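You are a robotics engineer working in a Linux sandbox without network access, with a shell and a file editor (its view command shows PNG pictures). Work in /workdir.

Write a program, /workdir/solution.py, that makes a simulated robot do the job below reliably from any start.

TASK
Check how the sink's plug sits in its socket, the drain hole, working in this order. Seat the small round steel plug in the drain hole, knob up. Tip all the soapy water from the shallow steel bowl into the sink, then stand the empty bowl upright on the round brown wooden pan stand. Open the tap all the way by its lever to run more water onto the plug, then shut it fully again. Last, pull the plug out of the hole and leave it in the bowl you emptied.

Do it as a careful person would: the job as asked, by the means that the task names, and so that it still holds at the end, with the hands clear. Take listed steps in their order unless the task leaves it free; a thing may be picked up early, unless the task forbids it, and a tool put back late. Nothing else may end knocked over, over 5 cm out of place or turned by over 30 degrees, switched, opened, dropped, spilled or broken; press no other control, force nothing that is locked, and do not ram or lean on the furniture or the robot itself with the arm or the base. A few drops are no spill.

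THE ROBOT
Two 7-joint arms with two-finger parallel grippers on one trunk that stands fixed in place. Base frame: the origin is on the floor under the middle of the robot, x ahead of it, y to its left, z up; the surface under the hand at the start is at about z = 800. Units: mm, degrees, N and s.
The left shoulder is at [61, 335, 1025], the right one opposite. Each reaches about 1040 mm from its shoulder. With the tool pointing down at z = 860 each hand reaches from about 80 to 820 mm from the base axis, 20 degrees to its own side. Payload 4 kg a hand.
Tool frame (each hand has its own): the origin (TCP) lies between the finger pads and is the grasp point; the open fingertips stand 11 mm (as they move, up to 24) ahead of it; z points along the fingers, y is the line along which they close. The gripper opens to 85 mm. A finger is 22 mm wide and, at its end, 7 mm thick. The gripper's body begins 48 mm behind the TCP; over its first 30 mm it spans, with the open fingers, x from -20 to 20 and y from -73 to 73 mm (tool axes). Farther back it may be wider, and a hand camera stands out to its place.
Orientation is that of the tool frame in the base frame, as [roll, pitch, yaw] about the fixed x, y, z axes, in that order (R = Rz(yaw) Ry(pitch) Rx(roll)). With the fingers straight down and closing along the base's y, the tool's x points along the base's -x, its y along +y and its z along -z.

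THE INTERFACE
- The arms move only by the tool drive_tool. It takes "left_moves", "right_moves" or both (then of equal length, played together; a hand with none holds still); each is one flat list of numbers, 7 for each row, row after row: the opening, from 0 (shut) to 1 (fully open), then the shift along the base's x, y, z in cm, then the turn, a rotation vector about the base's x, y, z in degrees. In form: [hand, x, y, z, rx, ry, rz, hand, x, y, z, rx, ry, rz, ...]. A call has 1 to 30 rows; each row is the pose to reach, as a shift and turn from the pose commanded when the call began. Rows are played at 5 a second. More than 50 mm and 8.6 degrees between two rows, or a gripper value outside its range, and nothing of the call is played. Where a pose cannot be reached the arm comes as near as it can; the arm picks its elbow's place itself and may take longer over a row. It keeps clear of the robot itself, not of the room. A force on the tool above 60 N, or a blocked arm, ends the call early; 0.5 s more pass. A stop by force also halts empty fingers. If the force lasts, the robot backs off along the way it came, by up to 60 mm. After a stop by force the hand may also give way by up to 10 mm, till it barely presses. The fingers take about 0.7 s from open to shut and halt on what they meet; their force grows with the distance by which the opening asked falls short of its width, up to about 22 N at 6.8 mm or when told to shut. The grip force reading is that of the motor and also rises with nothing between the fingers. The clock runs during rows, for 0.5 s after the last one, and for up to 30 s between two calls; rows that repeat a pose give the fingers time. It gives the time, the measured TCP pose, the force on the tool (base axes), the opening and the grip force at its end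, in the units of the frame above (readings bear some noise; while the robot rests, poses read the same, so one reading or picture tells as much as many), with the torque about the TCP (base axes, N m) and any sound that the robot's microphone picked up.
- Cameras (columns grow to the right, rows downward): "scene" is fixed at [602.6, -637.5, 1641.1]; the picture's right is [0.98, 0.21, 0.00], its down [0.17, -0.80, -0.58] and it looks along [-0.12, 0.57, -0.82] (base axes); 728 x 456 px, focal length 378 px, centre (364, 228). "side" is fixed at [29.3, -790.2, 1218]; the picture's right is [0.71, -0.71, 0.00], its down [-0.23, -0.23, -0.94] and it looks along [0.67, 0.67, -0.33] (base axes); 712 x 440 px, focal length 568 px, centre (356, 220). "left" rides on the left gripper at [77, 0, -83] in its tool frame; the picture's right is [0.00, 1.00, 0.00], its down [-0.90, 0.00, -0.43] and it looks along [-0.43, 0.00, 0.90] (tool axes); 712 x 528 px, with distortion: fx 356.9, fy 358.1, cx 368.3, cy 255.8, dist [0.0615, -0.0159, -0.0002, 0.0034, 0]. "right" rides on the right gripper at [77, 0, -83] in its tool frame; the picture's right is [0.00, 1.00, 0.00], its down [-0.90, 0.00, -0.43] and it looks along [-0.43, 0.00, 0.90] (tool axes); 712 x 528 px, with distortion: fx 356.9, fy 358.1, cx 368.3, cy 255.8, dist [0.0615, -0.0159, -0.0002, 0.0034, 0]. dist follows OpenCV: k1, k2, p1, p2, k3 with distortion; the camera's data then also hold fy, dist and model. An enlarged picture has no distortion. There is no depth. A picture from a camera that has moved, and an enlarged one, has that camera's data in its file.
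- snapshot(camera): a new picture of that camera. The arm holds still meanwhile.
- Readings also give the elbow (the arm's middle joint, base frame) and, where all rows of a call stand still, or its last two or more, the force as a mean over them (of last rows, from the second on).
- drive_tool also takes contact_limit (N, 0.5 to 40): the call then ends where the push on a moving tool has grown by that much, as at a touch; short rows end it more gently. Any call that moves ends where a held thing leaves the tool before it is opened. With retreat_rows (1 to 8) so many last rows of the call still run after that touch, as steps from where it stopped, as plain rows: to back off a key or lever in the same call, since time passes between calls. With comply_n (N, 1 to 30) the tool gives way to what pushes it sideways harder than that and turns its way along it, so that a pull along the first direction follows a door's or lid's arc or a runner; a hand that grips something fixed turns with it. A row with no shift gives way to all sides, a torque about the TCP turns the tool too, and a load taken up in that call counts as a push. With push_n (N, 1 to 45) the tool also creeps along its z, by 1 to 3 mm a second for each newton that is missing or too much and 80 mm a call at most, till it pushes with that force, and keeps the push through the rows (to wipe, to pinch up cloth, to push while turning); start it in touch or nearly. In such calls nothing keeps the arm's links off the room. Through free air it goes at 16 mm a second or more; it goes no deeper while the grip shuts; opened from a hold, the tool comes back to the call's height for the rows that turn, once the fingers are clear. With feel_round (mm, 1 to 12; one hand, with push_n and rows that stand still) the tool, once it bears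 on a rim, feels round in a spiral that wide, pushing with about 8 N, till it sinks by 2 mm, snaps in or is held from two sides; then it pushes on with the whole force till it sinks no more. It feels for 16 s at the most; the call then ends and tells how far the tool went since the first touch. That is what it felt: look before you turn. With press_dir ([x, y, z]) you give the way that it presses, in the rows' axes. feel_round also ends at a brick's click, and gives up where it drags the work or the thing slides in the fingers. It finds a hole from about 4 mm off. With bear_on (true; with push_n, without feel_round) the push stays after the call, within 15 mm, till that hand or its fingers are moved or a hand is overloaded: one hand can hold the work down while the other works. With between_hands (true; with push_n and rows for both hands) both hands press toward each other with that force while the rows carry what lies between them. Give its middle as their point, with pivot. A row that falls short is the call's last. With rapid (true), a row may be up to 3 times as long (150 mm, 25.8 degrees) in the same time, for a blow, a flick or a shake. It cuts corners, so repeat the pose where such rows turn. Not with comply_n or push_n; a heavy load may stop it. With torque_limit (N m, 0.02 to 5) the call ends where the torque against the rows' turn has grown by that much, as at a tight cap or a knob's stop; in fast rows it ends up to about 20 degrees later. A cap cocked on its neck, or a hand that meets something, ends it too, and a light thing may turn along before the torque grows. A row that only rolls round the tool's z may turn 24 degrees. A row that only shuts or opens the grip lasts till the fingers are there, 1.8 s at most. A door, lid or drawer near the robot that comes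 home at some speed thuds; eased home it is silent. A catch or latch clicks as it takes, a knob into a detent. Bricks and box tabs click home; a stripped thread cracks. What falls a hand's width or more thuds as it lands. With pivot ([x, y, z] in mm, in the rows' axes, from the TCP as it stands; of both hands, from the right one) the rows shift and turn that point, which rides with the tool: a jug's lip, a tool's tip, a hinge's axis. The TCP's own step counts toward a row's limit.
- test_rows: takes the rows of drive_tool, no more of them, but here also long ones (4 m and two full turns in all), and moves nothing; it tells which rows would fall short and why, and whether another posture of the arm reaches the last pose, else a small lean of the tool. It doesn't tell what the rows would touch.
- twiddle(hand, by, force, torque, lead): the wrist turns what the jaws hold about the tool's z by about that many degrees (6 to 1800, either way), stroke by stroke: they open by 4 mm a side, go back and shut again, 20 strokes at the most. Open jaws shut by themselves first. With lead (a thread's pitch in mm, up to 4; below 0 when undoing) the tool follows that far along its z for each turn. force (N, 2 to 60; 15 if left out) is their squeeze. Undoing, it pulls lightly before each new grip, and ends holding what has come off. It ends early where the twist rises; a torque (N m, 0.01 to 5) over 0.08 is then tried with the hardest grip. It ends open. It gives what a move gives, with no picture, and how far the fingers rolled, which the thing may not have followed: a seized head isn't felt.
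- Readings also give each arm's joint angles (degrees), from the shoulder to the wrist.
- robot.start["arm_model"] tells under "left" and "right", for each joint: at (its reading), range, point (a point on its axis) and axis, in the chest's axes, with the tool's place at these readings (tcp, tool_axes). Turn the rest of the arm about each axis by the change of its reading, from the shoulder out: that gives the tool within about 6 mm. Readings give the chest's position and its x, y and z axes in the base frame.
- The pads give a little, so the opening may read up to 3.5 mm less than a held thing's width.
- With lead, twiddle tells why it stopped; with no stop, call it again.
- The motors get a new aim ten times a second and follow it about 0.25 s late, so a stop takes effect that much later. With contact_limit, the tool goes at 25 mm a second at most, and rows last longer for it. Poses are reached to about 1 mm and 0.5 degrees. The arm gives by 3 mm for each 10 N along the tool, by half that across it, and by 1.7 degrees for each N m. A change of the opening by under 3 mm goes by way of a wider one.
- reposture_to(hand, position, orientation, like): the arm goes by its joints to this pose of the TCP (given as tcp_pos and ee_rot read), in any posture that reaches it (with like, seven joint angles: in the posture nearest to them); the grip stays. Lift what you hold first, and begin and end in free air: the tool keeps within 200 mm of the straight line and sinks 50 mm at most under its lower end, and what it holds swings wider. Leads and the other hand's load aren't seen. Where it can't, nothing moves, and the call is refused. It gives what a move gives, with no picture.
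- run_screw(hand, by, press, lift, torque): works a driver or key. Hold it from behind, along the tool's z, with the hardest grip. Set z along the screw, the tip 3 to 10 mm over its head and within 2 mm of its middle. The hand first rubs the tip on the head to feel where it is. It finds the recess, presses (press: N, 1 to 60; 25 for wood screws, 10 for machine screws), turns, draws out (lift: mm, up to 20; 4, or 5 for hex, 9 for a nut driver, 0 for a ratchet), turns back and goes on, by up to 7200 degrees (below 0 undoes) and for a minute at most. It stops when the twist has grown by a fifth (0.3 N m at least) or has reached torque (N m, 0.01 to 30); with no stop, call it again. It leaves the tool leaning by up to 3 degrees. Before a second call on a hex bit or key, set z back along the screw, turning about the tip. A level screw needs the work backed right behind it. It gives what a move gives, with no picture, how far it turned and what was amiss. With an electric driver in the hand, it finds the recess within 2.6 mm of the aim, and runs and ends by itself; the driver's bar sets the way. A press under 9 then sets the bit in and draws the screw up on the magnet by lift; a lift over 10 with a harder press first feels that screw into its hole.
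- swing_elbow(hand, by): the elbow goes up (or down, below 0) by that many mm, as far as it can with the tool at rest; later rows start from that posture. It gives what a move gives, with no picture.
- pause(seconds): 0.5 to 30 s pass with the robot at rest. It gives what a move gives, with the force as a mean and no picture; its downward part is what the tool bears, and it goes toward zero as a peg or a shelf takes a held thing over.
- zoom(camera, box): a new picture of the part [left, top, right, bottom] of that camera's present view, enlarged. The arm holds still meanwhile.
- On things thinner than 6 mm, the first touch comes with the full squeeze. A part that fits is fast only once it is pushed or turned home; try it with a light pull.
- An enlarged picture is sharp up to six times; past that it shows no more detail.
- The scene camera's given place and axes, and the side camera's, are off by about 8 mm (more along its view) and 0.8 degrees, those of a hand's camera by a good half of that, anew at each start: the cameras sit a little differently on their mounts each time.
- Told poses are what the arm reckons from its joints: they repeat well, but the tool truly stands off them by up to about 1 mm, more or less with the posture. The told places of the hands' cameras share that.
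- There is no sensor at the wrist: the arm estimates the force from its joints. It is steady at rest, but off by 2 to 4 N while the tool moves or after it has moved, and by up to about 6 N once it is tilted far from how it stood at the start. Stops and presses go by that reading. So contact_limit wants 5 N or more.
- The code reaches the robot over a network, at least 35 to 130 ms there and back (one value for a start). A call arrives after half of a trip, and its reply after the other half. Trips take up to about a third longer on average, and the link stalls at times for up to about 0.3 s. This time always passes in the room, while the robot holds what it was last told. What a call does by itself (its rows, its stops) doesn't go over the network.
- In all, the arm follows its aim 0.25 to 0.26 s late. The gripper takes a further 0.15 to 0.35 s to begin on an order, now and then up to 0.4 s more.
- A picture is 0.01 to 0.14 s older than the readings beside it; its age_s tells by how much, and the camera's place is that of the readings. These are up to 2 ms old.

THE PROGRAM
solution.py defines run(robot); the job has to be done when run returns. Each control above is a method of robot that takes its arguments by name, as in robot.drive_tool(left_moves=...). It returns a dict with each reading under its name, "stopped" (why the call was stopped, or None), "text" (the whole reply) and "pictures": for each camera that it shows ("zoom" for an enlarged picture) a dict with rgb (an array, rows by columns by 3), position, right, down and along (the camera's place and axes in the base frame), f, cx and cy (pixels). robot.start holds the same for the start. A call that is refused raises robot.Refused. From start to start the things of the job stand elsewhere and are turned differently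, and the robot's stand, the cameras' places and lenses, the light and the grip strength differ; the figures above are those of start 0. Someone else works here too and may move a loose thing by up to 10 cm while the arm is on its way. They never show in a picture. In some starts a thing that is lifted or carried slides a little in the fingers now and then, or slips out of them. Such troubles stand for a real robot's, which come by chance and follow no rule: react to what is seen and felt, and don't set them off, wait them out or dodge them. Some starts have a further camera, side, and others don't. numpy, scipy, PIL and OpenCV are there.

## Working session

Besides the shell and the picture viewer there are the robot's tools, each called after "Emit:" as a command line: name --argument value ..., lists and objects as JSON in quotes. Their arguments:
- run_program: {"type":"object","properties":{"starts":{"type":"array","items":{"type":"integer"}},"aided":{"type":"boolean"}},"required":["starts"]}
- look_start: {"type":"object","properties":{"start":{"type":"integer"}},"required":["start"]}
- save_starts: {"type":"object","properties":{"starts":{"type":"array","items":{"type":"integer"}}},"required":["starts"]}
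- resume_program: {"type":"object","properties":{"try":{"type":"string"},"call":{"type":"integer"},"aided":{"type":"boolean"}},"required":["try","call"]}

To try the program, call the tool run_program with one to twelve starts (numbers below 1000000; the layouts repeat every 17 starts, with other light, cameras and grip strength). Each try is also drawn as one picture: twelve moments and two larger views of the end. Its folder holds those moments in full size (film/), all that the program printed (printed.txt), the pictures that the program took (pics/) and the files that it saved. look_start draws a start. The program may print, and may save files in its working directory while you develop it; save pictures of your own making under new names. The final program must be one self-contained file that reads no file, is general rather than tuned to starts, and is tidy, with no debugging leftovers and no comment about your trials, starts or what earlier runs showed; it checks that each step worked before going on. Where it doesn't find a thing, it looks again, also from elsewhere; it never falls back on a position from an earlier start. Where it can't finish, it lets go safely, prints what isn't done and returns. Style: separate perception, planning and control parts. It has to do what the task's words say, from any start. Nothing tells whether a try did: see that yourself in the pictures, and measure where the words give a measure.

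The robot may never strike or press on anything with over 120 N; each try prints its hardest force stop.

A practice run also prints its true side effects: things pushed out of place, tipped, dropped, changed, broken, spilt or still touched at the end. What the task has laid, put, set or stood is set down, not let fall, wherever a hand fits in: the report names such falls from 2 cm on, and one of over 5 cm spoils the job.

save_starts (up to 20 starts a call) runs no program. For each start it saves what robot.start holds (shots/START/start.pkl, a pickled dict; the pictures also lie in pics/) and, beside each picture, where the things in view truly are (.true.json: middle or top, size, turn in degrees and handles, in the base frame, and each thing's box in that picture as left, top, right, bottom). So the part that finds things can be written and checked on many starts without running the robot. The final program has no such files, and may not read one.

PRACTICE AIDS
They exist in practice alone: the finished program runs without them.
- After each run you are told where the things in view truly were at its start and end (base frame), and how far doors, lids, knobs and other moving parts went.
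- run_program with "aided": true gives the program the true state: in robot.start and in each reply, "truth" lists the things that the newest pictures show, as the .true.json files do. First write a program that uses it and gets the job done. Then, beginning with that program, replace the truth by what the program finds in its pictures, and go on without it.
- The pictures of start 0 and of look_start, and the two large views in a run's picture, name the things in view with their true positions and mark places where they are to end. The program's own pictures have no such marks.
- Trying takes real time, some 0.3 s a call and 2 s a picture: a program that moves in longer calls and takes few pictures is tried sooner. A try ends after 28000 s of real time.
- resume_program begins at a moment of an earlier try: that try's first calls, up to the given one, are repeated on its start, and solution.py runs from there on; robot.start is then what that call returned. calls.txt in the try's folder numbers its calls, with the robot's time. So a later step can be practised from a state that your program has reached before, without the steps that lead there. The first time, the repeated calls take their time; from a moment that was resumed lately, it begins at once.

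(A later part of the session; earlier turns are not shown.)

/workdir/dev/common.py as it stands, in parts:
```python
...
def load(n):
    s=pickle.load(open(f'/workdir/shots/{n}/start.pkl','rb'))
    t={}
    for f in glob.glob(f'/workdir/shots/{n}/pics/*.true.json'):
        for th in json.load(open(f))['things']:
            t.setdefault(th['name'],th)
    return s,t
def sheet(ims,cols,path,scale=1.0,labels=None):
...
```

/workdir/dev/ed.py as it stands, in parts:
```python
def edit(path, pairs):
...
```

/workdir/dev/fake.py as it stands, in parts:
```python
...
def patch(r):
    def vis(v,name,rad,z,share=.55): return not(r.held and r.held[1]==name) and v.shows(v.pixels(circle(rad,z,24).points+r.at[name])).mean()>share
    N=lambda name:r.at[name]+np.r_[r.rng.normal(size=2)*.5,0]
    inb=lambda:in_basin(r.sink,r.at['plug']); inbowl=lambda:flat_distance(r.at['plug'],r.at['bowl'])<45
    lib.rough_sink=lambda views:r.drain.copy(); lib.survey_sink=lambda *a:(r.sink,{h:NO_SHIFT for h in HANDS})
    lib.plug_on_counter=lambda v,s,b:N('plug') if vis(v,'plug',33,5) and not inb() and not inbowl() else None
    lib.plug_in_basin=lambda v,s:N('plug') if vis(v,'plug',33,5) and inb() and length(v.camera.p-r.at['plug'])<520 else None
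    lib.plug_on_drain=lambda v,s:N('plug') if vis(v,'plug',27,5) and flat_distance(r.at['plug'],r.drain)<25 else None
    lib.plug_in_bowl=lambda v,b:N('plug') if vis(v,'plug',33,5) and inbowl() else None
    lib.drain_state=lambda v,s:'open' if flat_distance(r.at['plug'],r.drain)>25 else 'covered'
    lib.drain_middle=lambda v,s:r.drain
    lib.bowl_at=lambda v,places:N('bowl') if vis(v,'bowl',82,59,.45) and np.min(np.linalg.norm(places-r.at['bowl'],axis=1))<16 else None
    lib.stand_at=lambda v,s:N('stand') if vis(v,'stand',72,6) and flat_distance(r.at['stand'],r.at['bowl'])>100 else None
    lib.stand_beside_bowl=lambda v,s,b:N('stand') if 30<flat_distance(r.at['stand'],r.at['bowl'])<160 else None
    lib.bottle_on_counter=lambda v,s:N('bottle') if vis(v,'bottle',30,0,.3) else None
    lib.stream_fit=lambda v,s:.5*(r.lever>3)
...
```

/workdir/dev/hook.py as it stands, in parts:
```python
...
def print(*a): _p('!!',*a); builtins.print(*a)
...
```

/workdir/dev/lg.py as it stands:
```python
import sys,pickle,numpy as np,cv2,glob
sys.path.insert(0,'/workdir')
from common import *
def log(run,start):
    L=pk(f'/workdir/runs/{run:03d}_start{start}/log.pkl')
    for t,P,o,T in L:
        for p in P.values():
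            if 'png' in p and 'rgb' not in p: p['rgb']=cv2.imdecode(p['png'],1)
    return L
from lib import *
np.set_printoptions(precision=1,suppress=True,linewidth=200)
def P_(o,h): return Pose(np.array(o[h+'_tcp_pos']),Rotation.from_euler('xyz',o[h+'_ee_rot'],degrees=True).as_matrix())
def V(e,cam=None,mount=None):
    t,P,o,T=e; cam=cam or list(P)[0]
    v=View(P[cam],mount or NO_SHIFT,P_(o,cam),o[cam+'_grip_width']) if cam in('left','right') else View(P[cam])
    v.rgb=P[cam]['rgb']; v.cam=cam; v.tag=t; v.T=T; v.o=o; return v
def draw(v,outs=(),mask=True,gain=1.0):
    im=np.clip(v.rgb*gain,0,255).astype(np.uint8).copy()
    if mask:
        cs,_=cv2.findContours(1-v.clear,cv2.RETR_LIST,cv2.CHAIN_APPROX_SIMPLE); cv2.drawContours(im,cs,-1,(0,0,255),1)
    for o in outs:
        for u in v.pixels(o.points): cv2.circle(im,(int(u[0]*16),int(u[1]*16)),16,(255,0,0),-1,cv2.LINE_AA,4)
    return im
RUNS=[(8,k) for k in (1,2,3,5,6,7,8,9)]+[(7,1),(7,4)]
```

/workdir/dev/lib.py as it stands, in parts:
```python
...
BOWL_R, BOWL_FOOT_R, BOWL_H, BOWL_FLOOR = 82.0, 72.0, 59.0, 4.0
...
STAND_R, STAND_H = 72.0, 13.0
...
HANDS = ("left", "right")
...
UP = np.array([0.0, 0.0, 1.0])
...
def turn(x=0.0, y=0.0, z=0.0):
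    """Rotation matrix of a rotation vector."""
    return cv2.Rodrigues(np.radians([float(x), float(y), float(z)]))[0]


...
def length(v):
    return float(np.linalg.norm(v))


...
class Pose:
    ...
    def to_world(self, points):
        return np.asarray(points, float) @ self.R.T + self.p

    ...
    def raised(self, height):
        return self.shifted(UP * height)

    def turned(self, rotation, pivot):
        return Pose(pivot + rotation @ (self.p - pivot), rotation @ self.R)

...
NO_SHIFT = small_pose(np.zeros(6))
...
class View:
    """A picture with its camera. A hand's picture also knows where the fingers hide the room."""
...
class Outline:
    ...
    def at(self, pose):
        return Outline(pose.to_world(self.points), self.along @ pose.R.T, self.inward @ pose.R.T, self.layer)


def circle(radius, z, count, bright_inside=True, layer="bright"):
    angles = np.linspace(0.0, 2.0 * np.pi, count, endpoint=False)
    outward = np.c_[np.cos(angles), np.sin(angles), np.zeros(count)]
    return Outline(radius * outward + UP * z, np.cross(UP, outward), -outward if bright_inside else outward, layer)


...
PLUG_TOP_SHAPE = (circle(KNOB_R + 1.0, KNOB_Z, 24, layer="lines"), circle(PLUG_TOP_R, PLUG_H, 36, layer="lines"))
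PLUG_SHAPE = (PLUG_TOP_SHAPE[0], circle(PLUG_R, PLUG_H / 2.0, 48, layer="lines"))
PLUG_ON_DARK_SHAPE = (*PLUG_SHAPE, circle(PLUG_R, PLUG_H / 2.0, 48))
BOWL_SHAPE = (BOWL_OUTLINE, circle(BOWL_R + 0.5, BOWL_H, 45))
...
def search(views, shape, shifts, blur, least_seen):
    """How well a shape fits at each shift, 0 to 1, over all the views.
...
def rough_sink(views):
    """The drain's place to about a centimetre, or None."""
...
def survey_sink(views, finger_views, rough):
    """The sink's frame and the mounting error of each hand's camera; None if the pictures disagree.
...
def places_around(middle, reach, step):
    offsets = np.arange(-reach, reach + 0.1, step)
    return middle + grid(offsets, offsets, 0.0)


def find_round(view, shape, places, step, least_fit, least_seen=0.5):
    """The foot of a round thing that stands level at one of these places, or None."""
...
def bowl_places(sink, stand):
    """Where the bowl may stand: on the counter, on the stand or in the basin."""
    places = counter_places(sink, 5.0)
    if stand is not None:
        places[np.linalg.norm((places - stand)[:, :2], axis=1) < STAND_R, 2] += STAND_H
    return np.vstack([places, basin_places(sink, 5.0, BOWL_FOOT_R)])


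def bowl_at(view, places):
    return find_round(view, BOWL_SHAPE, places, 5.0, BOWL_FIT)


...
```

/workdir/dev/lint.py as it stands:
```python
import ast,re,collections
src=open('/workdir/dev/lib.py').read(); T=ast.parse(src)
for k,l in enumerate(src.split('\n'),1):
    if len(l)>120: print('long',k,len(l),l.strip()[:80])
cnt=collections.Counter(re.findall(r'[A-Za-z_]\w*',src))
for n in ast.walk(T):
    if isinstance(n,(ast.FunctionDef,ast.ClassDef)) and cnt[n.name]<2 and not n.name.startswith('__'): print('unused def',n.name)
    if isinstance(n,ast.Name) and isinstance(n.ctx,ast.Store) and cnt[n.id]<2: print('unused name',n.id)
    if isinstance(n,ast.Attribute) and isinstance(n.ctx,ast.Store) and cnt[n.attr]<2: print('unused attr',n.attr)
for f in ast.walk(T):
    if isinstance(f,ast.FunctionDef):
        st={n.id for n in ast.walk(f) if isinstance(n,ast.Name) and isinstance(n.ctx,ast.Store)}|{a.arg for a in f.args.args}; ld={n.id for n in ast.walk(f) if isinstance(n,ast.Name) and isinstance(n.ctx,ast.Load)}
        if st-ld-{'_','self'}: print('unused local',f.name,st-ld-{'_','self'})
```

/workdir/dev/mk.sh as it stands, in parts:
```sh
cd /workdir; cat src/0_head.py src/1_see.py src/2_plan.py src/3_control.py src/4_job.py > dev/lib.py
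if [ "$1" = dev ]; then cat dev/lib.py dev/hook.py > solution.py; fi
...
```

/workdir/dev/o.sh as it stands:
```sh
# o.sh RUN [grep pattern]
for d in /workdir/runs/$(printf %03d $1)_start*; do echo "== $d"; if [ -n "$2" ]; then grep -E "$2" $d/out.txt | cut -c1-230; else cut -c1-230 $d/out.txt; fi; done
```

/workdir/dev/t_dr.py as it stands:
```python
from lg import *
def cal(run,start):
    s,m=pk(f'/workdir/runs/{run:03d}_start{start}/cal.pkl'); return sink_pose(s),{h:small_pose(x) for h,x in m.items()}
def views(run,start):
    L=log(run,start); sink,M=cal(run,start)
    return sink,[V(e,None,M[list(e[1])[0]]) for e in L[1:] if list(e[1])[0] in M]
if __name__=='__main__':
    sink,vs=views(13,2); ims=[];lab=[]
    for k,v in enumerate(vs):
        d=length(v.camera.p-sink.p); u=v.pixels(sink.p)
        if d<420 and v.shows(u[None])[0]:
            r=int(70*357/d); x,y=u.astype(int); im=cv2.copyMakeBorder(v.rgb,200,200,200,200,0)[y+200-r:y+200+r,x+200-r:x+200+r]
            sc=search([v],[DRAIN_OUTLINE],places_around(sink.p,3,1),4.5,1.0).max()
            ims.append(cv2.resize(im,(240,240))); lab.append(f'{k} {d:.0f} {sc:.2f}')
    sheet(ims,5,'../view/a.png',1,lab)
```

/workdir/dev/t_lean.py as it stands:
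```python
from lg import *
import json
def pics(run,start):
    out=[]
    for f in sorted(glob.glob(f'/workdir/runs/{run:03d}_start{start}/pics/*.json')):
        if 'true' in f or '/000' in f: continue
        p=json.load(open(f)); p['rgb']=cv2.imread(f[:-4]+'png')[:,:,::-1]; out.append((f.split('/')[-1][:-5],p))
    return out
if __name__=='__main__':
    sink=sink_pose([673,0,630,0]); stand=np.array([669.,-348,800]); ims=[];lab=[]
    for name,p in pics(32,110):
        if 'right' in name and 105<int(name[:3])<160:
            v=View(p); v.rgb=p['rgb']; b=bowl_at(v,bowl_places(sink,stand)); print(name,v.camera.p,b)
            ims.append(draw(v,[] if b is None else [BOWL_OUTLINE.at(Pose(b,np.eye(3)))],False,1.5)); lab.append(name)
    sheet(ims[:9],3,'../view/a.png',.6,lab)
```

```bash
cd /workdir; cut -c1-200 runs/039_start110/out.txt; cd dev; cat > t_lean3.py <<'E'
from t_dr import *
import lib
sink,vs=views(39,110); stand=sink.to_world([-4.,-348,170])
for v in vs:
    if v.cam!='right' or 'bowl' not in v.tag and 'rest' not in v.tag: continue
    t=v.T.get('steel bowl of soapy water'); res=[]
    for distance, heading in product((125.0, 90.0), np.arange(0.0, 360.0, 30.0)):
        away, slope = turn(z=heading)[:, 0], STAND_H / distance
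        lean = NO_SHIFT.turned(turn(*np.degrees(slope * np.cross(UP, away))), UP * BOWL_H).raised(slope * BOWL_FOOT_R)
        sh=[o.at(lean) for o in BOWL_SHAPE]
        b=find_round(v,sh,places_around(stand + distance * away, 25.0, 5.0),5.0,0.3)
        if b is not None: res.append((distance,int(heading),b[:2].round(1).tolist(),round(float(search([v],sh,b[None],2.25,.5)[0]),2)))
    print(v.tag,v.camera.p,t['centre'],t['tilt'],res)
E
OMP_NUM_THREADS=1 python t_lean3.py
```

```text
[181] DEV swing survey [ 3.  10.5  0.  84.2 -1.  60.3  2.3] [ 5.5 10.6  3.1 84.  -1.8 60.7  2.8]
[181] choose_with_posture survey ((-53.0), ([  4.7,  26.1,   0. , 110.2, -74.3,  33.2, 109.8])) cpu 0.0
[200] DEV swing survey [ 3.6 11.1  0.  83.5 -0.7 60.4  1.6] [ 5.9 11.   3.4 83.6 -2.2 60.5  3.1]
[200] choose_with_posture survey ((53.0), ([  4.7,  26.1,   0. , 110.1, -74.2,  33.2, 109.8])) cpu 0.0
[217] survey_sink [681.2  -1.2 631.5] -0.15 [ 6.1 -2.2  5.5 -0.6  0.   1. ] [-1.3 -3.7  8.5  0.2  0.4 -0.5]
[217] bowl_at [ 603.6 -278.2  801.5] err [4.6 0.8 5.5] TILT 7
[217] stand_at [ 673.  -346.6  801.5] err [4.  1.4 1.5]
[217] stand_beside_bowl [ 673.  -346.6  801.5] err [4.  1.4 1.5]
[217] bottle_on_counter [767.3 373.2 801.5] err [ 15.3 -16.8   1.5]
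[217] drain_state covered 
[217] choose_with_posture take_bowl ((75.0), ([-10.3,  15.7,   0. ,  98.9, -34.4,  59.8, 103.7])) cpu 3.2
[232] bowl_at [ 605.3 -281.   801.5] err [ 6.3 -2.   5.5] TILT 7
[232] choose take_bowl 75.0 cpu 0.2
[242] choose pour -20.0 cpu 0.1
[242] BOWL lifted [602.0, -286.0, 842.0] 3 [807.0, 877.0] [ 530.3 -264.6  848. ] 6.7 26.8
[247] BOWL carried [659.0, -258.0, 863.0] 4 [826.0, 901.0] [ 583.9 -256.4  866.7] 6.7 26.6
[249] weigh pour 5.7 
[258] weigh pour 0.1 
[265] weigh pour 0.5 
[265] choose put_bowl 5.0 cpu 0.0
[275] stop put_bowl  [668.0, -273.6, 850.1] [-2.2, 0.2, 0.8] 6.7
[280] bowl_at [ 677.9 -346.4  814.5] err [5.9 1.6 1.5]
[280] stand_at None 
[280] stand_beside_bowl None 
[287] bowl_at [ 675.6 -346.3  814.5] err [3.6 1.7 1.5]
[287] stand_at None 
[287] stand_beside_bowl None 
rest_view [ 621.6 -288.1 1231.1] [599.0, -279.0, 839.0] 7 [(125.0, 120, [601.0, -273.4], 0.5), (125.0, 150, [600.5, -277.6], 0.73), (90.0, 120, [602.5, -276.3], 0.73), (90.0, 150, [601.7, -277.3], 0.76)]
rest_view [ 621.6 -288.2 1231.1] [599.0, -279.0, 839.0] 7 [(125.0, 120, [601.0, -273.4], 0.5), (125.0, 150, [600.5, -277.9], 0.73), (90.0, 120, [602.5, -276.3], 0.73), (90.0, 150, [601.6, -277.4], 0.76)]
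take_bowl [ 522.2 -228.4 1040. ] [599.0, -279.0, 839.0] 7 [(125.0, 120, [594.7, -273.1], 0.42), (125.0, 150, [591.9, -274.9], 0.42), (90.0, 120, [600.7, -281.5], 0.31), (90.0, 150, [590.7, -288.6], 0.38)]
put_bowl [ 694.8 -249.6 1109.8] [672.0, -348.0, 842.0] 0 []
rest_view [ 617.7 -289.9 1233.3] [672.0, -348.0, 842.0] 0 []
rest_view [ 617.7 -289.9 1233.3] [672.0, -348.0, 842.0] 0 []
```

```bash
cd /workdir/dev; cat > t_lean4.py <<'E'
from t_lean import *
CAM=Pose(np.array([77.,0,-83]),np.array([[0,1,0],[-.9026,0,-.4305],[-.4305,0,.9026]]).T)
INV=Pose(-CAM.R.T@CAM.p,CAM.R.T)
def mk(p,w,m=NO_SHIFT):
    v=View(p); v=View(p,m,v.told@INV,w); v.rgb=p['rgb']; return v
def one(f):
    p=json.load(open(f+'.json')); p['rgb']=cv2.imread(f+'.png')[:,:,::-1]; return p
def calib(run,start):
    D=f'/workdir/runs/{run:03d}_start{start}/pics/'; P=pics(run,start)
    vs=[(h,mk(one(D+'000_'+h),85.3)) for h in HANDS]+[(n.split('_')[1],mk(p,85.3)) for n,p in P[:4]]
    return survey_sink(vs,vs[4:],rough_sink([v for _,v in vs[:4]])),P
if __name__=='__main__':
    (sink,M),P=calib(32,110); print(sink.p,{h:m.p for h,m in M.items()}); stand=sink.to_world([-4.,-348,170])
    for name,p in P:
        if 'right' in name and 105<int(name[:3])<175:
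            v=mk(p,85 if p['position'][2]>1200 else 36,M['right']); res=[]
            for distance, heading in product((125.0, 105., 90.0), np.arange(0.0, 360.0, 30.0)):
                away, slope = turn(z=heading)[:, 0], STAND_H / distance
                lean = NO_SHIFT.turned(turn(*np.degrees(slope * np.cross(UP, away))), UP * BOWL_H).raised(slope * BOWL_FOOT_R)
                sh=[o.at(lean) for o in BOWL_SHAPE]
                b=find_round(v,sh,places_around(stand + distance * away, 25.0, 5.0),5.0,0.3)
                if b is not None: res.append((distance,int(heading),b[:2].round(0).tolist(),round(float(search([v],sh,b[None],2.25,.5)[0]),2)))
            print(name,v.camera.p,bowl_at(v,bowl_places(sink,stand)),res)
E
OMP_NUM_THREADS=1 python t_lean4.py
```

```text
[673.5  -0.8 629.7] {'left': array([7.6, 3.1, 1.3]), 'right': array([-0.7, -0.6,  2.3])}
107_right [ 606.5 -289.8 1237.4] [ 598.6 -278.2  799.7] [(125.0, 120, [598.0, -273.0], 0.54), (125.0, 150, [593.0, -279.0], 0.58), (105.0, 120, [597.0, -277.0], 0.8), (105.0, 150, [597.0, -278.0], 0.81), (90.0, 120, [597.0, -277.0], 0.8), (90.0, 150, [596.0, -278.0], 0.82)]
108_right [ 606.5 -289.8 1237.4] [ 598.7 -277.9  799.7] [(125.0, 120, [598.0, -273.0], 0.56), (125.0, 150, [593.0, -279.0], 0.57), (105.0, 120, [597.0, -277.0], 0.79), (105.0, 150, [596.0, -278.0], 0.81), (90.0, 120, [597.0, -277.0], 0.79), (90.0, 150, [596.0, -278.0], 0.81)]
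116_right [ 515.8 -231.5 1043. ] None [(125.0, 120, [600.0, -273.0], 0.36), (125.0, 150, [574.0, -290.0], 0.3), (105.0, 120, [597.0, -277.0], 0.71), (105.0, 150, [595.0, -279.0], 0.69), (90.0, 120, [596.0, -277.0], 0.7), (90.0, 150, [594.0, -278.0], 0.65)]
119_right [ 516.8 -231.1 1139.8] [ 608.  -284.4  799.7] [(125.0, 120, [598.0, -273.0], 0.41), (125.0, 150, [591.0, -291.0], 0.39), (105.0, 120, [598.0, -277.0], 0.71), (105.0, 150, [596.0, -278.0], 0.72), (90.0, 120, [597.0, -276.0], 0.74), (90.0, 150, [595.0, -277.0], 0.76)]
122_right [ 523.7 -236.7 1043.3] None [(125.0, 150, [579.0, -293.0], 0.36), (105.0, 120, [597.0, -277.0], 0.71), (105.0, 150, [595.0, -279.0], 0.72), (90.0, 120, [596.0, -277.0], 0.71), (90.0, 150, [594.0, -279.0], 0.68)]
124_right [ 526.1 -237.7 1139.3] [ 605.7 -287.   799.7] [(125.0, 120, [598.0, -273.0], 0.39), (125.0, 150, [588.0, -292.0], 0.38), (105.0, 120, [598.0, -277.0], 0.73), (105.0, 150, [597.0, -278.0], 0.74), (90.0, 120, [597.0, -277.0], 0.74), (90.0, 150, [596.0, -278.0], 0.75)]
128_right [ 521.9 -239.9 1043.5] None [(125.0, 120, [598.0, -273.0], 0.28), (125.0, 150, [583.0, -293.0], 0.31), (105.0, 120, [597.0, -277.0], 0.71), (105.0, 150, [595.0, -279.0], 0.69), (90.0, 120, [596.0, -276.0], 0.7), (90.0, 150, [594.0, -278.0], 0.65)]
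130_right [ 523.8 -239.2 1139.2] [ 606.5 -285.9  799.7] [(125.0, 120, [598.0, -273.0], 0.39), (125.0, 150, [590.0, -290.0], 0.38), (105.0, 120, [598.0, -277.0], 0.75), (105.0, 150, [596.0, -278.0], 0.77), (90.0, 120, [597.0, -276.0], 0.77), (90.0, 150, [595.0, -278.0], 0.77)]
133_right [ 523.3 -237.9 1043.3] None [(125.0, 120, [598.0, -273.0], 0.32), (125.0, 150, [575.0, -291.0], 0.31), (105.0, 120, [598.0, -277.0], 0.69), (105.0, 150, [596.0, -279.0], 0.69), (90.0, 120, [596.0, -276.0], 0.69), (90.0, 150, [594.0, -278.0], 0.65)]
136_right [ 523.2 -240.  1139.6] [ 605.6 -286.9  799.7] [(125.0, 120, [598.0, -273.0], 0.39), (125.0, 150, [593.0, -278.0], 0.41), (105.0, 120, [598.0, -277.0], 0.76), (105.0, 150, [597.0, -278.0], 0.77), (90.0, 120, [597.0, -276.0], 0.77), (90.0, 150, [596.0, -278.0], 0.77)]
144_right [ 606.4 -290.5 1237.3] [ 598.2 -278.3  799.7] [(125.0, 120, [598.0, -273.0], 0.52), (125.0, 150, [593.0, -279.0], 0.57), (105.0, 120, [597.0, -278.0], 0.8), (105.0, 150, [596.0, -278.0], 0.81), (90.0, 120, [597.0, -277.0], 0.8), (90.0, 150, [596.0, -278.0], 0.82)]
145_right [ 606.4 -290.5 1237.3] [ 598.2 -278.3  799.7] [(125.0, 120, [597.0, -273.0], 0.53), (125.0, 150, [593.0, -279.0], 0.58), (105.0, 120, [597.0, -278.0], 0.8), (105.0, 150, [596.0, -278.0], 0.81), (90.0, 120, [597.0, -277.0], 0.8), (90.0, 150, [596.0, -278.0], 0.81)]
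153_right [ 515.7 -231.3 1043. ] None [(125.0, 120, [601.0, -273.0], 0.36), (125.0, 150, [573.0, -290.0], 0.34), (105.0, 120, [597.0, -277.0], 0.71), (105.0, 150, [595.0, -279.0], 0.7), (90.0, 120, [596.0, -277.0], 0.69), (90.0, 150, [594.0, -278.0], 0.65)]
155_right [ 516.  -232.1 1139.7] [ 607.8 -284.4  799.7] [(125.0, 120, [610.0, -270.0], 0.28), (125.0, 150, [592.0, -291.0], 0.42), (105.0, 120, [597.0, -277.0], 0.72), (105.0, 150, [596.0, -278.0], 0.73), (90.0, 120, [597.0, -276.0], 0.74), (90.0, 150, [595.0, -278.0], 0.75)]
158_right [ 524.9 -236.8 1043.8] None [(125.0, 120, [598.0, -273.0], 0.3), (125.0, 150, [576.0, -291.0], 0.32), (105.0, 120, [598.0, -277.0], 0.7), (105.0, 150, [595.0, -279.0], 0.7), (90.0, 120, [596.0, -276.0], 0.7), (90.0, 150, [594.0, -278.0], 0.67)]
161_right [ 524.3 -237.6 1138.7] [ 606.  -286.8  799.7] [(125.0, 150, [585.0, -292.0], 0.34), (105.0, 120, [597.0, -277.0], 0.73), (105.0, 150, [596.0, -278.0], 0.75), (90.0, 120, [597.0, -276.0], 0.75), (90.0, 150, [595.0, -278.0], 0.76)]
164_right [ 521.3 -240.8 1043.9] None [(125.0, 120, [600.0, -273.0], 0.35), (125.0, 150, [591.0, -292.0], 0.36), (105.0, 120, [597.0, -277.0], 0.7), (105.0, 150, [595.0, -279.0], 0.69), (90.0, 120, [596.0, -277.0], 0.7), (90.0, 150, [594.0, -279.0], 0.64)]
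166_right [ 523.4 -241.1 1138.9] [ 605.6 -286.7  799.7] [(125.0, 120, [598.0, -273.0], 0.39), (125.0, 150, [593.0, -278.0], 0.43), (105.0, 120, [598.0, -277.0], 0.74), (105.0, 150, [596.0, -278.0], 0.75), (90.0, 120, [597.0, -277.0], 0.75), (90.0, 150, [595.0, -278.0], 0.76)]
170_right [ 522.3 -239.3 1043.6] None [(125.0, 150, [591.0, -293.0], 0.36), (105.0, 120, [597.0, -277.0], 0.71), (105.0, 150, [595.0, -279.0], 0.7), (90.0, 120, [596.0, -277.0], 0.7), (90.0, 150, [594.0, -278.0], 0.65)]
172_right [ 521.9 -241.3 1138.9] [ 606.3 -286.2  799.7] [(125.0, 120, [598.0, -273.0], 0.35), (125.0, 150, [593.0, -278.0], 0.43), (105.0, 120, [598.0, -277.0], 0.75), (105.0, 150, [597.0, -278.0], 0.76), (90.0, 120, [597.0, -276.0], 0.76), (90.0, 150, [596.0, -278.0], 0.76)]
```

```bash
cd /workdir/dev; python - <<'E'
from ed import edit
edit('1_see.py',[("product((125.0, 90.0),","product((85.0, 105.0, 130.0),")])
E
cd ..; sh dev/mk.sh; python dev/lint.py; cd dev; sed -i 's/    lib.stand_at=lambda/    lib.bowl_leaning_on=lambda v,s:None\n    lib.stand_at=lambda/' fake.py; OMP_NUM_THREADS=1 python fake.py 'range(17)' 'dict(verbose=True)' | cut -c1-200; cd ..; sh dev/mk.sh dev
```

```text
0 0 OK  t230 cpu18 carry 18/30 q6/wall/lim [26. 74. 26.] [ 1. 14.] 
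1 0 OK  t255 cpu19 carry 20/37 q6/wall/lim [18. 77. 10.] [ 0. 11.] 
3 0 OK  t236 cpu22 carry 20/35 q6/wall/lim [21. 67. 11.] [10.  6.] 
2 0 OK  t237 cpu20 carry 20/28 q6/wall/lim [21. 81. 15.] [ 1. 18.] 
4 0 OK  t241 cpu21 carry 21/29 q6/wall/lim [19. 86. 21.] [18.  6.] 
6 0 OK  t229 cpu19 carry 19/33 q6/wall/lim [18. 84.  8.] [ 1. 10.] 
5 0 OK  t246 cpu21 carry 18/35 q6/wall/lim [19. 72. 19.] [ 0. 12.] 
8 0 OK  t233 cpu19 carry 19/36 q6/wall/lim [19. 84. 12.] [ 1. 11.] 
7 0 OK  t233 cpu21 carry 19/29 q6/wall/lim [20. 69. 14.] [ 1. 11.] 
9 0 OK  t246 cpu19 carry 20/36 q6/wall/lim [16. 81.  8.] [ 1. 12.] 
10 0 OK  t235 cpu19 carry 19/31 q6/wall/lim [17. 58. 26.] [ 1. 13.] 
11 0 OK  t247 cpu18 carry 20/33 q6/wall/lim [18. 77. 17.] [ 0. 10.] 
12 0 OK  t236 cpu18 carry 18/32 q6/wall/lim [19. 81. 10.] [ 1. 14.] 
13 0 OK  t237 cpu18 carry 20/30 q6/wall/lim [17. 81. 28.] [1. 9.] 
14 0 OK  t236 cpu20 carry 19/35 q6/wall/lim [20. 86. 12.] [16.  6.] 
16 0 OK  t243 cpu19 carry 19/35 q6/wall/lim [21. 81.  6.] [ 1. 14.] 
15 0 OK  t233 cpu21 carry 19/35 q6/wall/lim [18. 78. 20.] [ 1. 13.] 
17 of 17
```

Emit:
run_program --starts '[93,99,117,127,128,133]' --aided true

```text
start 93: the program ran to its end; ended at 346 s after 171 calls; force stops 0; side effects: none; picture: runs/040_start93/film.png
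truly, at the start (base frame, mm): plug middle [364.0, 405.0, 813.0], turned 159.0 degrees; kitchen sink plug hole top [673.0, 0.0, 630.0], turned -90.0 degrees; steel bowl of soapy water middle [440.0, -408.0, 829.0], turned -113.0 degrees; sink bowl middle [644.0, 0.0, 642.0], turned -90.0 degrees; wooden pan stand middle [669.0, -348.0, 807.0], turned -41.0 degrees; tap lever middle [878.0, -60.0, 872.0], turned to 0.0 degrees (shut 0.0, open 40.0); tap spout middle [800.0, 0.0, 1072.0], turned to 0.0 degrees (shut 0.0, open 60.0)
truly, at the end (base frame, mm): plug middle [670.0, -347.0, 830.0], turned 46.0 degrees; kitchen sink plug hole top [673.0, 0.0, 630.0], turned -90.0 degrees; steel bowl of soapy water middle [669.0, -346.0, 842.0], turned 176.0 degrees; sink bowl middle [644.0, 0.0, 642.0], turned -90.0 degrees; wooden pan stand middle [669.0, -348.0, 806.0], turned -41.0 degrees; tap lever middle [878.0, -60.0, 872.0], turned to -0.0 degrees (shut 0.0, open 40.0); washing-up liquid middle [752.0, 390.0, 912.0], turned -90.0 degrees; tap spout middle [800.0, 0.0, 1072.0], turned to 0.0 degrees (shut 0.0, open 60.0)
truly, parts that move: tap lever turns from 0 (shut) to 40 (open) degrees: 0 at the start, 0 to 40 on the way, -0 at the end; tap spout turns from 0 (shut) to 60 (open) degrees: 0 at the start, 0 to 0 on the way, 0 at the end; kitchen scale tare button slides from 0 (shut) to 2 (open) mm: -0 at the start, -0 to -0 on the way, -0 at the end; left sink cupboard door turns from 0 (shut) to 94 (open) degrees: 0 at the start, 0 to 0 on the way, 0 at the end
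Trouble in the step 'pull the plug and leave it in the bowl': the fingers missed the plug
The job is done.

start 99: the program ran to its end; ended at 284 s after 141 calls; force stops 0; side effects: none; picture: runs/040_start99/film.png
truly, at the start (base frame, mm): plug middle [423.0, 407.0, 813.0], turned 6.0 degrees; kitchen sink plug hole top [723.0, 0.0, 630.0], turned -90.0 degrees; steel bowl of soapy water middle [465.0, -361.0, 829.0], turned -111.0 degrees; sink bowl middle [694.0, 0.0, 642.0], turned -90.0 degrees; wooden pan stand middle [743.0, -348.0, 807.0], turned 153.0 degrees; tap lever middle [928.0, -60.0, 872.0], turned to 0.0 degrees (shut 0.0, open 40.0); tap spout middle [850.0, 0.0, 1072.0], turned to 0.0 degrees (shut 0.0, open 60.0)
truly, at the end (base frame, mm): plug middle [747.0, -345.0, 830.0], turned -84.0 degrees; kitchen sink plug hole top [723.0, 0.0, 630.0], turned -90.0 degrees; steel bowl of soapy water middle [749.0, -345.0, 842.0], turned -170.0 degrees; sink bowl middle [694.0, 0.0, 642.0], turned -90.0 degrees; wooden pan stand middle [743.0, -348.0, 806.0], turned 153.0 degrees; tap lever middle [928.0, -60.0, 872.0], turned to 0.3 degrees (shut 0.0, open 40.0); washing-up liquid middle [880.0, 353.0, 912.0], turned -90.0 degrees; tap spout middle [850.0, 0.0, 1072.0], turned to -0.0 degrees (shut 0.0, open 60.0)
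truly, parts that move: tap lever turns from 0 (shut) to 40 (open) degrees: 0 at the start, 0 to 40 on the way, 0.3 at the end; tap spout turns from 0 (shut) to 60 (open) degrees: 0 at the start, 0 to 0 on the way, -0 at the end; kitchen scale tare button slides from 0 (shut) to 2 (open) mm: -0 at the start, -0 to -0 on the way, -0 at the end; dial turns from 0 (shut) to 355 (open) degrees: 0 at the start, 0 to 0 on the way, 0 at the end
The job is done.

start 117: the program ran to its end; ended at 277 s after 137 calls; force stops 0; side effects: none; picture: runs/040_start117/film.png
truly, at the start (base frame, mm): plug middle [525.0, 388.0, 813.0], turned 56.0 degrees; kitchen sink plug hole top [673.0, 0.0, 630.0], turned -90.0 degrees; steel bowl of soapy water middle [438.0, -353.0, 829.0], turned 44.0 degrees; sink bowl middle [644.0, 0.0, 642.0], turned -90.0 degrees; wooden pan stand middle [682.0, -381.0, 807.0], turned -146.0 degrees; tap lever middle [878.0, -60.0, 872.0], turned to 0.0 degrees (shut 0.0, open 40.0); tap spout middle [800.0, 0.0, 1072.0], turned to 0.0 degrees (shut 0.0, open 60.0)
truly, at the end (base frame, mm): plug middle [680.0, -380.0, 830.0], turned -38.0 degrees; kitchen sink plug hole top [673.0, 0.0, 630.0], turned -90.0 degrees; steel bowl of soapy water middle [682.0, -379.0, 842.0], turned -25.0 degrees; sink bowl middle [644.0, 0.0, 642.0], turned -90.0 degrees; wooden pan stand middle [682.0, -381.0, 806.0], turned -146.0 degrees; tap lever middle [878.0, -60.0, 872.0], turned to -0.0 degrees (shut 0.0, open 40.0); tap spout middle [800.0, 0.0, 1072.0], turned to 0.0 degrees (shut 0.0, open 60.0); washing-up liquid middle [830.0, 434.0, 912.0], turned -90.0 degrees
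truly, parts that move: tap lever turns from 0 (shut) to 40 (open) degrees: 0 at the start, 0 to 40 on the way, -0 at the end; tap spout turns from 0 (shut) to 60 (open) degrees: 0 at the start, 0 to 0 on the way, 0 at the end; dial turns from 0 (shut) to 355 (open) degrees: 0 at the start, 0 to 0 on the way, 0 at the end
The job is done.

start 127: the program ran to its end; ended at 476 s after 231 calls; force stops 0; side effects: none; picture: runs/040_start127/film.png
truly, at the start (base frame, mm): plug middle [364.0, 405.0, 813.0], turned 159.0 degrees; kitchen sink plug hole top [673.0, 0.0, 630.0], turned -90.0 degrees; steel bowl of soapy water middle [440.0, -408.0, 829.0], turned -113.0 degrees; sink bowl middle [644.0, 0.0, 642.0], turned -90.0 degrees; wooden pan stand middle [669.0, -348.0, 807.0], turned -41.0 degrees; tap lever middle [878.0, -60.0, 872.0], turned to 0.0 degrees (shut 0.0, open 40.0); kitchen scale middle [520.0, -630.0, 809.0], turned -90.0 degrees
truly, at the end (base frame, mm): plug middle [671.0, -347.0, 830.0], turned 72.0 degrees; kitchen sink plug hole top [673.0, 0.0, 630.0], turned -90.0 degrees; steel bowl of soapy water middle [674.0, -348.0, 842.0], turned -173.0 degrees; sink bowl middle [644.0, 0.0, 642.0], turned -90.0 degrees; wooden pan stand middle [669.0, -348.0, 806.0], turned -41.0 degrees; tap lever middle [878.0, -60.0, 872.0], turned to -0.0 degrees (shut 0.0, open 40.0); washing-up liquid middle [752.0, 390.0, 912.0], turned -90.0 degrees; tap spout middle [800.0, 0.0, 1072.0], turned to -0.0 degrees (shut 0.0, open 60.0)
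truly, parts that move: tap lever turns from 0 (shut) to 40 (open) degrees: 0 at the start, 0 to 40 on the way, -0 at the end; tap spout turns from 0 (shut) to 60 (open) degrees: 0 at the start, 0 to 0 on the way, -0 at the end; kitchen scale tare button slides from 0 (shut) to 2 (open) mm: -0 at the start, -0 to -0 on the way, -0 at the end; dial turns from 0 (shut) to 355 (open) degrees: 0 at the start, 0 to 0 on the way, 0 at the end
Trouble in the step 'seat the plug in the drain': the plug slipped out of the fingers
Trouble in the step 'seat the plug in the drain': the arm has no safe way there
Trouble in the step 'seat the plug in the drain': the arm has no safe way there
Trouble in the step 'tip the bowl out and stand it on the pan stand': the bowl no longer hangs free
The job is done.

start 128: the program ran to its end; ended at 295 s after 142 calls; force stops 0; side effects: none; picture: runs/040_start128/film.png
truly, at the start (base frame, mm): plug middle [457.0, 386.0, 813.0], turned -2.0 degrees; kitchen sink plug hole top [623.0, 0.0, 630.0], turned -90.0 degrees; steel bowl of soapy water middle [391.0, -397.0, 829.0], turned -100.0 degrees; sink bowl middle [594.0, 0.0, 642.0], turned -90.0 degrees; wooden pan stand middle [679.0, -416.0, 807.0], turned -25.0 degrees; tap lever middle [828.0, -60.0, 872.0], turned to 0.0 degrees (shut 0.0, open 40.0); tap spout middle [750.0, 0.0, 1072.0], turned to 0.0 degrees (shut 0.0, open 60.0)
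truly, at the end (base frame, mm): plug middle [677.0, -416.0, 830.0], turned -81.0 degrees; kitchen sink plug hole top [623.0, 0.0, 630.0], turned -90.0 degrees; steel bowl of soapy water middle [676.0, -415.0, 842.0], turned 174.0 degrees; sink bowl middle [594.0, 0.0, 642.0], turned -90.0 degrees; wooden pan stand middle [679.0, -416.0, 806.0], turned -25.0 degrees; tap lever middle [828.0, -60.0, 872.0], turned to 0.1 degrees (shut 0.0, open 40.0); washing-up liquid middle [711.0, 390.0, 912.0], turned -90.0 degrees; tap spout middle [750.0, 0.0, 1072.0], turned to 0.0 degrees (shut 0.0, open 60.0)
truly, parts that move: tap lever turns from 0 (shut) to 40 (open) degrees: 0 at the start, 0 to 40 on the way, 0.1 at the end; tap spout turns from 0 (shut) to 60 (open) degrees: 0 at the start, 0 to 0 on the way, 0 at the end; kitchen scale tare button slides from 0 (shut) to 2 (open) mm: -0 at the start, -0 to -0 on the way, -0 at the end; dial turns from 0 (shut) to 355 (open) degrees: 0 at the start, 0 to 0 on the way, 0 at the end
The job is done.

start 133: the program ran to its end; ended at 288 s after 137 calls; force stops 0; side effects: none; picture: runs/040_start133/film.png
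truly, at the start (base frame, mm): plug middle [423.0, 407.0, 813.0], turned 6.0 degrees; kitchen sink plug hole top [723.0, 0.0, 630.0], turned -90.0 degrees; steel bowl of soapy water middle [465.0, -361.0, 829.0], turned -111.0 degrees; sink bowl middle [694.0, 0.0, 642.0], turned -90.0 degrees; wooden pan stand middle [743.0, -348.0, 807.0], turned 153.0 degrees; tap lever middle [928.0, -60.0, 872.0], turned to 0.0 degrees (shut 0.0, open 40.0); tap spout middle [850.0, 0.0, 1072.0], turned to 0.0 degrees (shut 0.0, open 60.0)
truly, at the end (base frame, mm): plug middle [742.0, -345.0, 830.0], turned -84.0 degrees; kitchen sink plug hole top [723.0, 0.0, 630.0], turned -90.0 degrees; steel bowl of soapy water middle [743.0, -344.0, 842.0], turned -165.0 degrees; sink bowl middle [694.0, 0.0, 642.0], turned -90.0 degrees; wooden pan stand middle [743.0, -348.0, 806.0], turned 153.0 degrees; tap lever middle [928.0, -60.0, 872.0], turned to -0.0 degrees (shut 0.0, open 40.0); washing-up liquid middle [880.0, 353.0, 912.0], turned -90.0 degrees; tap spout middle [850.0, 0.0, 1072.0], turned to 0.0 degrees (shut 0.0, open 60.0)
truly, parts that move: tap lever turns from 0 (shut) to 40 (open) degrees: 0 at the start, 0 to 40 on the way, -0 at the end; tap spout turns from 0 (shut) to 60 (open) degrees: 0 at the start, 0 to 0 on the way, 0 at the end; kitchen scale tare button slides from 0 (shut) to 2 (open) mm: -0 at the start, -0 to -0 on the way, -0 at the end
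The job is done.
```

```bash
cd /workdir; sh dev/o.sh 40 'BOWL|carry_full' | cut -c1-170; echo; cut -c1-190 runs/040_start127/out.txt | sed -n 1,75p
```

```text
== /workdir/runs/040_start117
[142] BOWL lifted [436.0, -351.0, 844.0] 2 [811.0, 876.0] [ 360.6 -354.2  851.5] 6.5 25.8
[158] BOWL carried [652.0, -252.0, 859.0] 3 [825.0, 894.0] [ 576.5 -255.3  865.5] 6.1 25.6
== /workdir/runs/040_start127
[291] BOWL lifted [436.0, -408.0, 844.0] 2 [810.0, 878.0] [ 363.7 -389.9  850.8] 6.1 38.1
[295] stop carry_full_bowl  [402.5, -363.6, 853.6] [0.7, -1.9, 0.0] 9.7
[296] weigh carry_full_bowl -0.6 
[298] stop carry_full_bowl  [400.9, -364.1, 852.7] [1.1, -2.6, 1.0] 5.5
[299] stop carry_full_bowl  [401.1, -364.0, 852.7] [-0.7, -3.3, 0.9] 5.5
[300] BOWL carried [479.0, -376.0, 829.0] 0 [800.0, 859.0] [ 401.8 -364.   852.6] 35.9 0.1
[342] BOWL lifted [475.0, -373.0, 843.0] 2 [811.0, 876.0] [ 402.1 -356.5  850.2] 6.5 39.1
[356] BOWL carried [654.0, -250.0, 856.0] 5 [816.0, 896.0] [ 577.9 -256.   864.3] 6.1 38.6
== /workdir/runs/040_start128
[151] BOWL lifted [387.0, -400.0, 845.0] 2 [811.0, 879.0] [ 312.9 -399.6  850.9] 5.2 41.3
[168] BOWL carried [581.0, -257.0, 847.0] 3 [813.0, 882.0] [ 506.9 -257.3  852.1] 5.2 41.2
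== /workdir/runs/040_start133
[147] BOWL lifted [462.0, -361.0, 844.0] 3 [810.0, 879.0] [ 389.2 -344.3  850.2] 5.9 34.1
[165] BOWL carried [700.0, -255.0, 858.0] 3 [823.0, 892.0] [ 626.  -256.6  863.9] 5.9 33.6
== /workdir/runs/040_start93
[162] BOWL lifted [435.0, -410.0, 844.0] 2 [811.0, 878.0] [ 363.7 -391.9  850.4] 5.4 41.9
[178] BOWL carried [630.0, -256.0, 859.0] 3 [825.0, 894.0] [ 556.4 -257.4  864.9] 5.4 42.1
== /workdir/runs/040_start99
[141] BOWL lifted [463.0, -363.0, 839.0] 5 [800.0, 877.0] [ 389.7 -343.9  852.6] 6.8 21.8
[158] BOWL carried [702.0, -255.0, 852.0] 5 [814.0, 890.0] [ 627.3 -254.9  865.8] 6.8 21.3

[24] choose_with_posture survey ((-53.0), ([  5.4,  24.9,   0. , 112.3, -75.9,  32.5, 111.2])) cpu 0.0
[43] choose_with_posture survey ((53.0), ([  4.4,  24.9,   0. , 112.4, -75.5,  33.2, 111.6])) cpu 0.0
[60] survey_sink [673.9  -0.1 631. ] -0.06 [-0.3  2.4 -4.3  0.1  0.2  0.3] [-2.  -0.3  3.7  0.3  0.1  0.1]
[60] bottle_on_counter [766.2 378.3 801. ] err [ 14.2 -11.7   1. ]
[60] plug_on_counter [366.2 403.7 801. ] err [ 2.2 -1.3  1. ]
[60] choose_with_posture take_plug (((82.98743694251785), 1.0), ([  35.6,    8. ,    0. ,  109.8,   31.4,   82.6, -128.5])) cpu 7.6
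[82] plug_on_counter [364.4 404.  801. ] err [ 0.4 -1.   1. ]
[89] choose seat_plug -3.6757298336885356 cpu 0.2
[92] !! STOP seat_plug stopped in row 14 (left hand): the held thing left the tool; the commanded pose is now the measured one [480.7, 187.4, 869.4] [0.5, -1.2, 1.5] 0.0
[94] !! Trouble in the step 'seat the plug in the drain': the plug slipped out of the fingers
[94] choose  0 cpu 0.0
[106] DEV swing  [ 3.6  9.7  0.  85.  -0.7 60.3  1.6] [ 0.6  9.9 -3.7 84.7  0.2 60.5  0.7]
[107] bottle_on_counter [765.5 378.2 801. ] err [ 13.5 -11.8   1. ]
[107] plug_on_counter None 
[107] choose_with_posture drain_views ((-33.675729833688536), ([ 45.2,  36.2,  30. , 109.5, -89.6,  21.7,  89.9])) cpu 0.6
[116] drain_state open 
[116] plug_on_drain None 
[116] plug_in_basin None 
[116] plug_on_counter None 
[116] choose_with_posture views_over ((0.0), ([ -0.5, -11.8,   0. , 113.3,  -0.2,  53.5,   0.6])) cpu 0.0
[125] plug_on_counter None 
[125] choose_with_posture views_over ((0.0), ([-1.3, 28.2,  0. , 65.7, -0.6, 61.1,  1.5])) cpu 0.0
[129] plug_on_counter [767.1 438.9 801. ] err [328.1 161.9   2. ] TILT 4
[140] !! Trouble in the step 'seat the plug in the drain': the arm has no safe way there
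[140] choose  0 cpu 0.0
[152] bottle_on_counter [765.5 378.2 801. ] err [ 13.5 -11.8   1. ]
[152] plug_on_counter None 
[152] choose_with_posture drain_views ((-33.675729833688536), ([ 45.2,  36.2,  30. , 109.5, -89.6,  21.7,  89.9])) cpu 0.7
[161] drain_state open 
[161] plug_on_drain None 
[161] plug_in_basin None 
[161] plug_on_counter None 
[161] choose_with_posture views_over ((0.0), ([ -0.5, -11.8,   0. , 113.3,  -0.2,  53.5,   0.6])) cpu 0.0
[169] plug_on_counter None 
[169] choose_with_posture views_over ((0.0), ([-1.3, 28.2,  0. , 65.7, -0.6, 61.1,  1.5])) cpu 0.0
[174] plug_on_counter [768.4 438.4 801. ] err [329.4 161.4   2. ] TILT 4
[184] !! Trouble in the step 'seat the plug in the drain': the arm has no safe way there
[184] choose  0 cpu 0.0
[196] bottle_on_counter [766.7 376.7 801. ] err [ 14.7 -13.3   1. ]
[196] plug_on_counter None 
[196] choose_with_posture drain_views ((-33.675729833688536), ([ 45.2,  36.2,  30. , 109.5, -89.6,  21.7,  89.9])) cpu 0.8
[205] drain_state open 
[205] plug_on_drain None 
[205] plug_in_basin None 
[205] plug_on_counter None 
[205] choose_with_posture views_over ((0.0), ([ -0.5, -11.8,   0. , 113.3,  -0.2,  53.5,   0.6])) cpu 0.0
[214] plug_on_counter [439.1 277.  801. ] err [0.1 0.  2. ] TILT 4
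[214] choose_with_posture take_plug (((31.392397439792006), 0.0), ([ 34.3,  -5.7,   0. , 108.3,  36. ,  65.6, -77.5])) cpu 7.9
[229] DEV swing take_plug [ 34.3  -5.7   0.  108.3  36.   65.6 -77.5] [ 31.3  -5.5  -2.9 108.4  35.9  65.2 -77.4]
[232] DEV glide take_plug [ 31.3  -5.5  -2.9 108.4  35.9  65.2 -77.4] [  31.4   15.    -3.5  134.9   70.4   35.8 -127.3] [  35.6   15.     1.4  135.1   69.7   34.5 -126.8]
[232] plug_on_counter [439.  276.3 801. ] err [ 0.  -0.7  2. ] TILT 4
[239] choose seat_plug -3.6757298336885356 cpu 0.2
[249] stop seat_plug  [667.4, -0.7, 665.4] [-0.6, -1.6, 2.7] 20.3
[253] drain_state covered 
[253] plug_on_drain [674.2   0.  631. ] err [-0.8  0.   1. ]
[253] drain_middle [672.8  -0.5 631. ] err [-0.2 -0.5  1. ]
[265] bowl_at [ 440.8 -408.3  801. ] err [ 0.8 -0.3  1. ]
[265] stand_at [ 669.3 -348.2  801. ] err [ 0.3 -0.2  1. ]
[265] bottle_on_counter [764.8 378.6 801. ] err [ 12.8 -11.4   1. ]
[265] drain_state covered 
[265] choose_with_posture take_bowl ((75.0), ([-41.1,   8.8,   0. , 121.2, -34.6,  62.2, 138. ])) cpu 3.0
[281] bowl_at [ 438.5 -407.5  801. ] err [-1.5  0.5  1. ]
[281] choose take_bowl 75.0 cpu 0.2
[291] DEV glide take_bowl [-44.9  27.5  -4.6 132.4 -50.1  38.1 162.8] [-57.2  25.8 -17.9 134.8 -49.3  33.4 164.1] [-48.5  25.1  -6.3 134.8 -53.4  37.9 168.8]
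[291] choose pour -40.0 cpu 0.1
[291] BOWL lifted [436.0, -408.0, 844.0] 2 [810.0, 878.0] [ 363.7 -389.9  850.8] 6.1 38.1
[295] stop carry_full_bowl  [402.5, -363.6, 853.6] [0.7, -1.9, 0.0] 9.7
[296] weigh carry_full_bowl -0.6 
[298] stop carry_full_bowl  [400.9, -364.1, 852.7] [1.1, -2.6, 1.0] 5.5
[299] stop carry_full_bowl  [401.1, -364.0, 852.7] [-0.7, -3.3, 0.9] 5.5
[300] BOWL carried [479.0, -376.0, 829.0] 0 [800.0, 859.0] [ 401.8 -364.   852.6] 35.9 0.1
[300] !! Trouble in the step 'tip the bowl out and stand it on the pan stand': the bowl no longer hangs free
[300] choose  0 cpu 0.0
[315] bowl_at [ 479.3 -376.6  801. ] err [ 0.3 -0.6  1. ]
[315] stand_at [ 669.4 -348.3  801. ] err [ 0.4 -0.3  1. ]
```

```bash
cd /workdir/dev; cat > t_rim.py <<'E'
from t_dr import *
sink,vs=views(40,127); ims=[];lab=[]
P=np.array([439.,277,801]); F=np.array([767.,439,801])
for k,v in enumerate(vs):
    if 100<v.o['clock']<235 and v.cam=='left':
        f=lambda sh,p:float(search([v],sh,places_around(p,4,1),1.8,.5).max())
        print(k,v.tag,round(v.o['clock']),v.camera.p,'dist %.0f'%length(v.camera.p-P),'true: dark %.2f lines %.2f top %.2f'%(f(PLUG_ON_DARK_SHAPE,P),f(PLUG_SHAPE,P),f(PLUG_TOP_SHAPE,P)),'false: dark %.2f lines %.2f top %.2f'%(f(PLUG_ON_DARK_SHAPE,F),f(PLUG_SHAPE,F),f(PLUG_TOP_SHAPE,F)))
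        if len(ims)<4: ims.append(draw(v,[circle(45,0,16).at(Pose(p,np.eye(3))) for p in (P,F)],True,1.3)); lab.append(k)
sheet(ims,2,'../view/a.png',.9,lab)
E
OMP_NUM_THREADS=1 python t_rim.py
```

```text
6 rest_view 107 [ 606.3  290.2 1245.2] dist 475 true: dark 0.50 lines 0.49 top 0.35 false: dark 0.04 lines 0.09 top 0.09
7 drain_views 116 [606.8  45.  990.1] dist 343 true: dark 0.00 lines 0.00 top 0.00 false: dark 0.00 lines 0.00 top 0.00
8 views_over 125 [ 445.8  330.7 1205.5] dist 408 true: dark 0.54 lines 0.59 top 0.41 false: dark 0.00 lines 0.00 top 0.00
9 views_over 129 [ 736.2  340.1 1205.2] dist 506 true: dark 0.27 lines 0.38 top 0.24 false: dark 0.66 lines 0.56 top 0.42
10 rest_view 152 [ 605.8  290.  1245.6] dist 475 true: dark 0.53 lines 0.54 top 0.39 false: dark 0.01 lines 0.05 top 0.02
11 drain_views 161 [606.6  45.2 989.7] dist 343 true: dark 0.00 lines 0.00 top 0.00 false: dark 0.00 lines 0.00 top 0.00
12 views_over 169 [ 446.   331.2 1205.5] dist 408 true: dark 0.55 lines 0.59 top 0.43 false: dark 0.00 lines 0.00 top 0.00
13 views_over 174 [ 736.4  340.7 1204.9] dist 506 true: dark 0.22 lines 0.35 top 0.26 false: dark 0.65 lines 0.55 top 0.43
14 rest_view 196 [ 605.6  290.3 1245.7] dist 475 true: dark 0.51 lines 0.51 top 0.38 false: dark 0.02 lines 0.04 top 0.03
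15 drain_views 205 [606.4  45.2 989.5] dist 343 true: dark 0.00 lines 0.00 top 0.00 false: dark 0.00 lines 0.00 top 0.00
16 views_over 214 [ 445.8  331.  1205.2] dist 408 true: dark 0.56 lines 0.62 top 0.44 false: dark 0.00 lines 0.00 top 0.00
17 take_plug 232 [ 442.2  279.9 1024.6] dist 224 true: dark 0.74 lines 0.70 top 0.62 false: dark 0.00 lines 0.00 top 0.00
```

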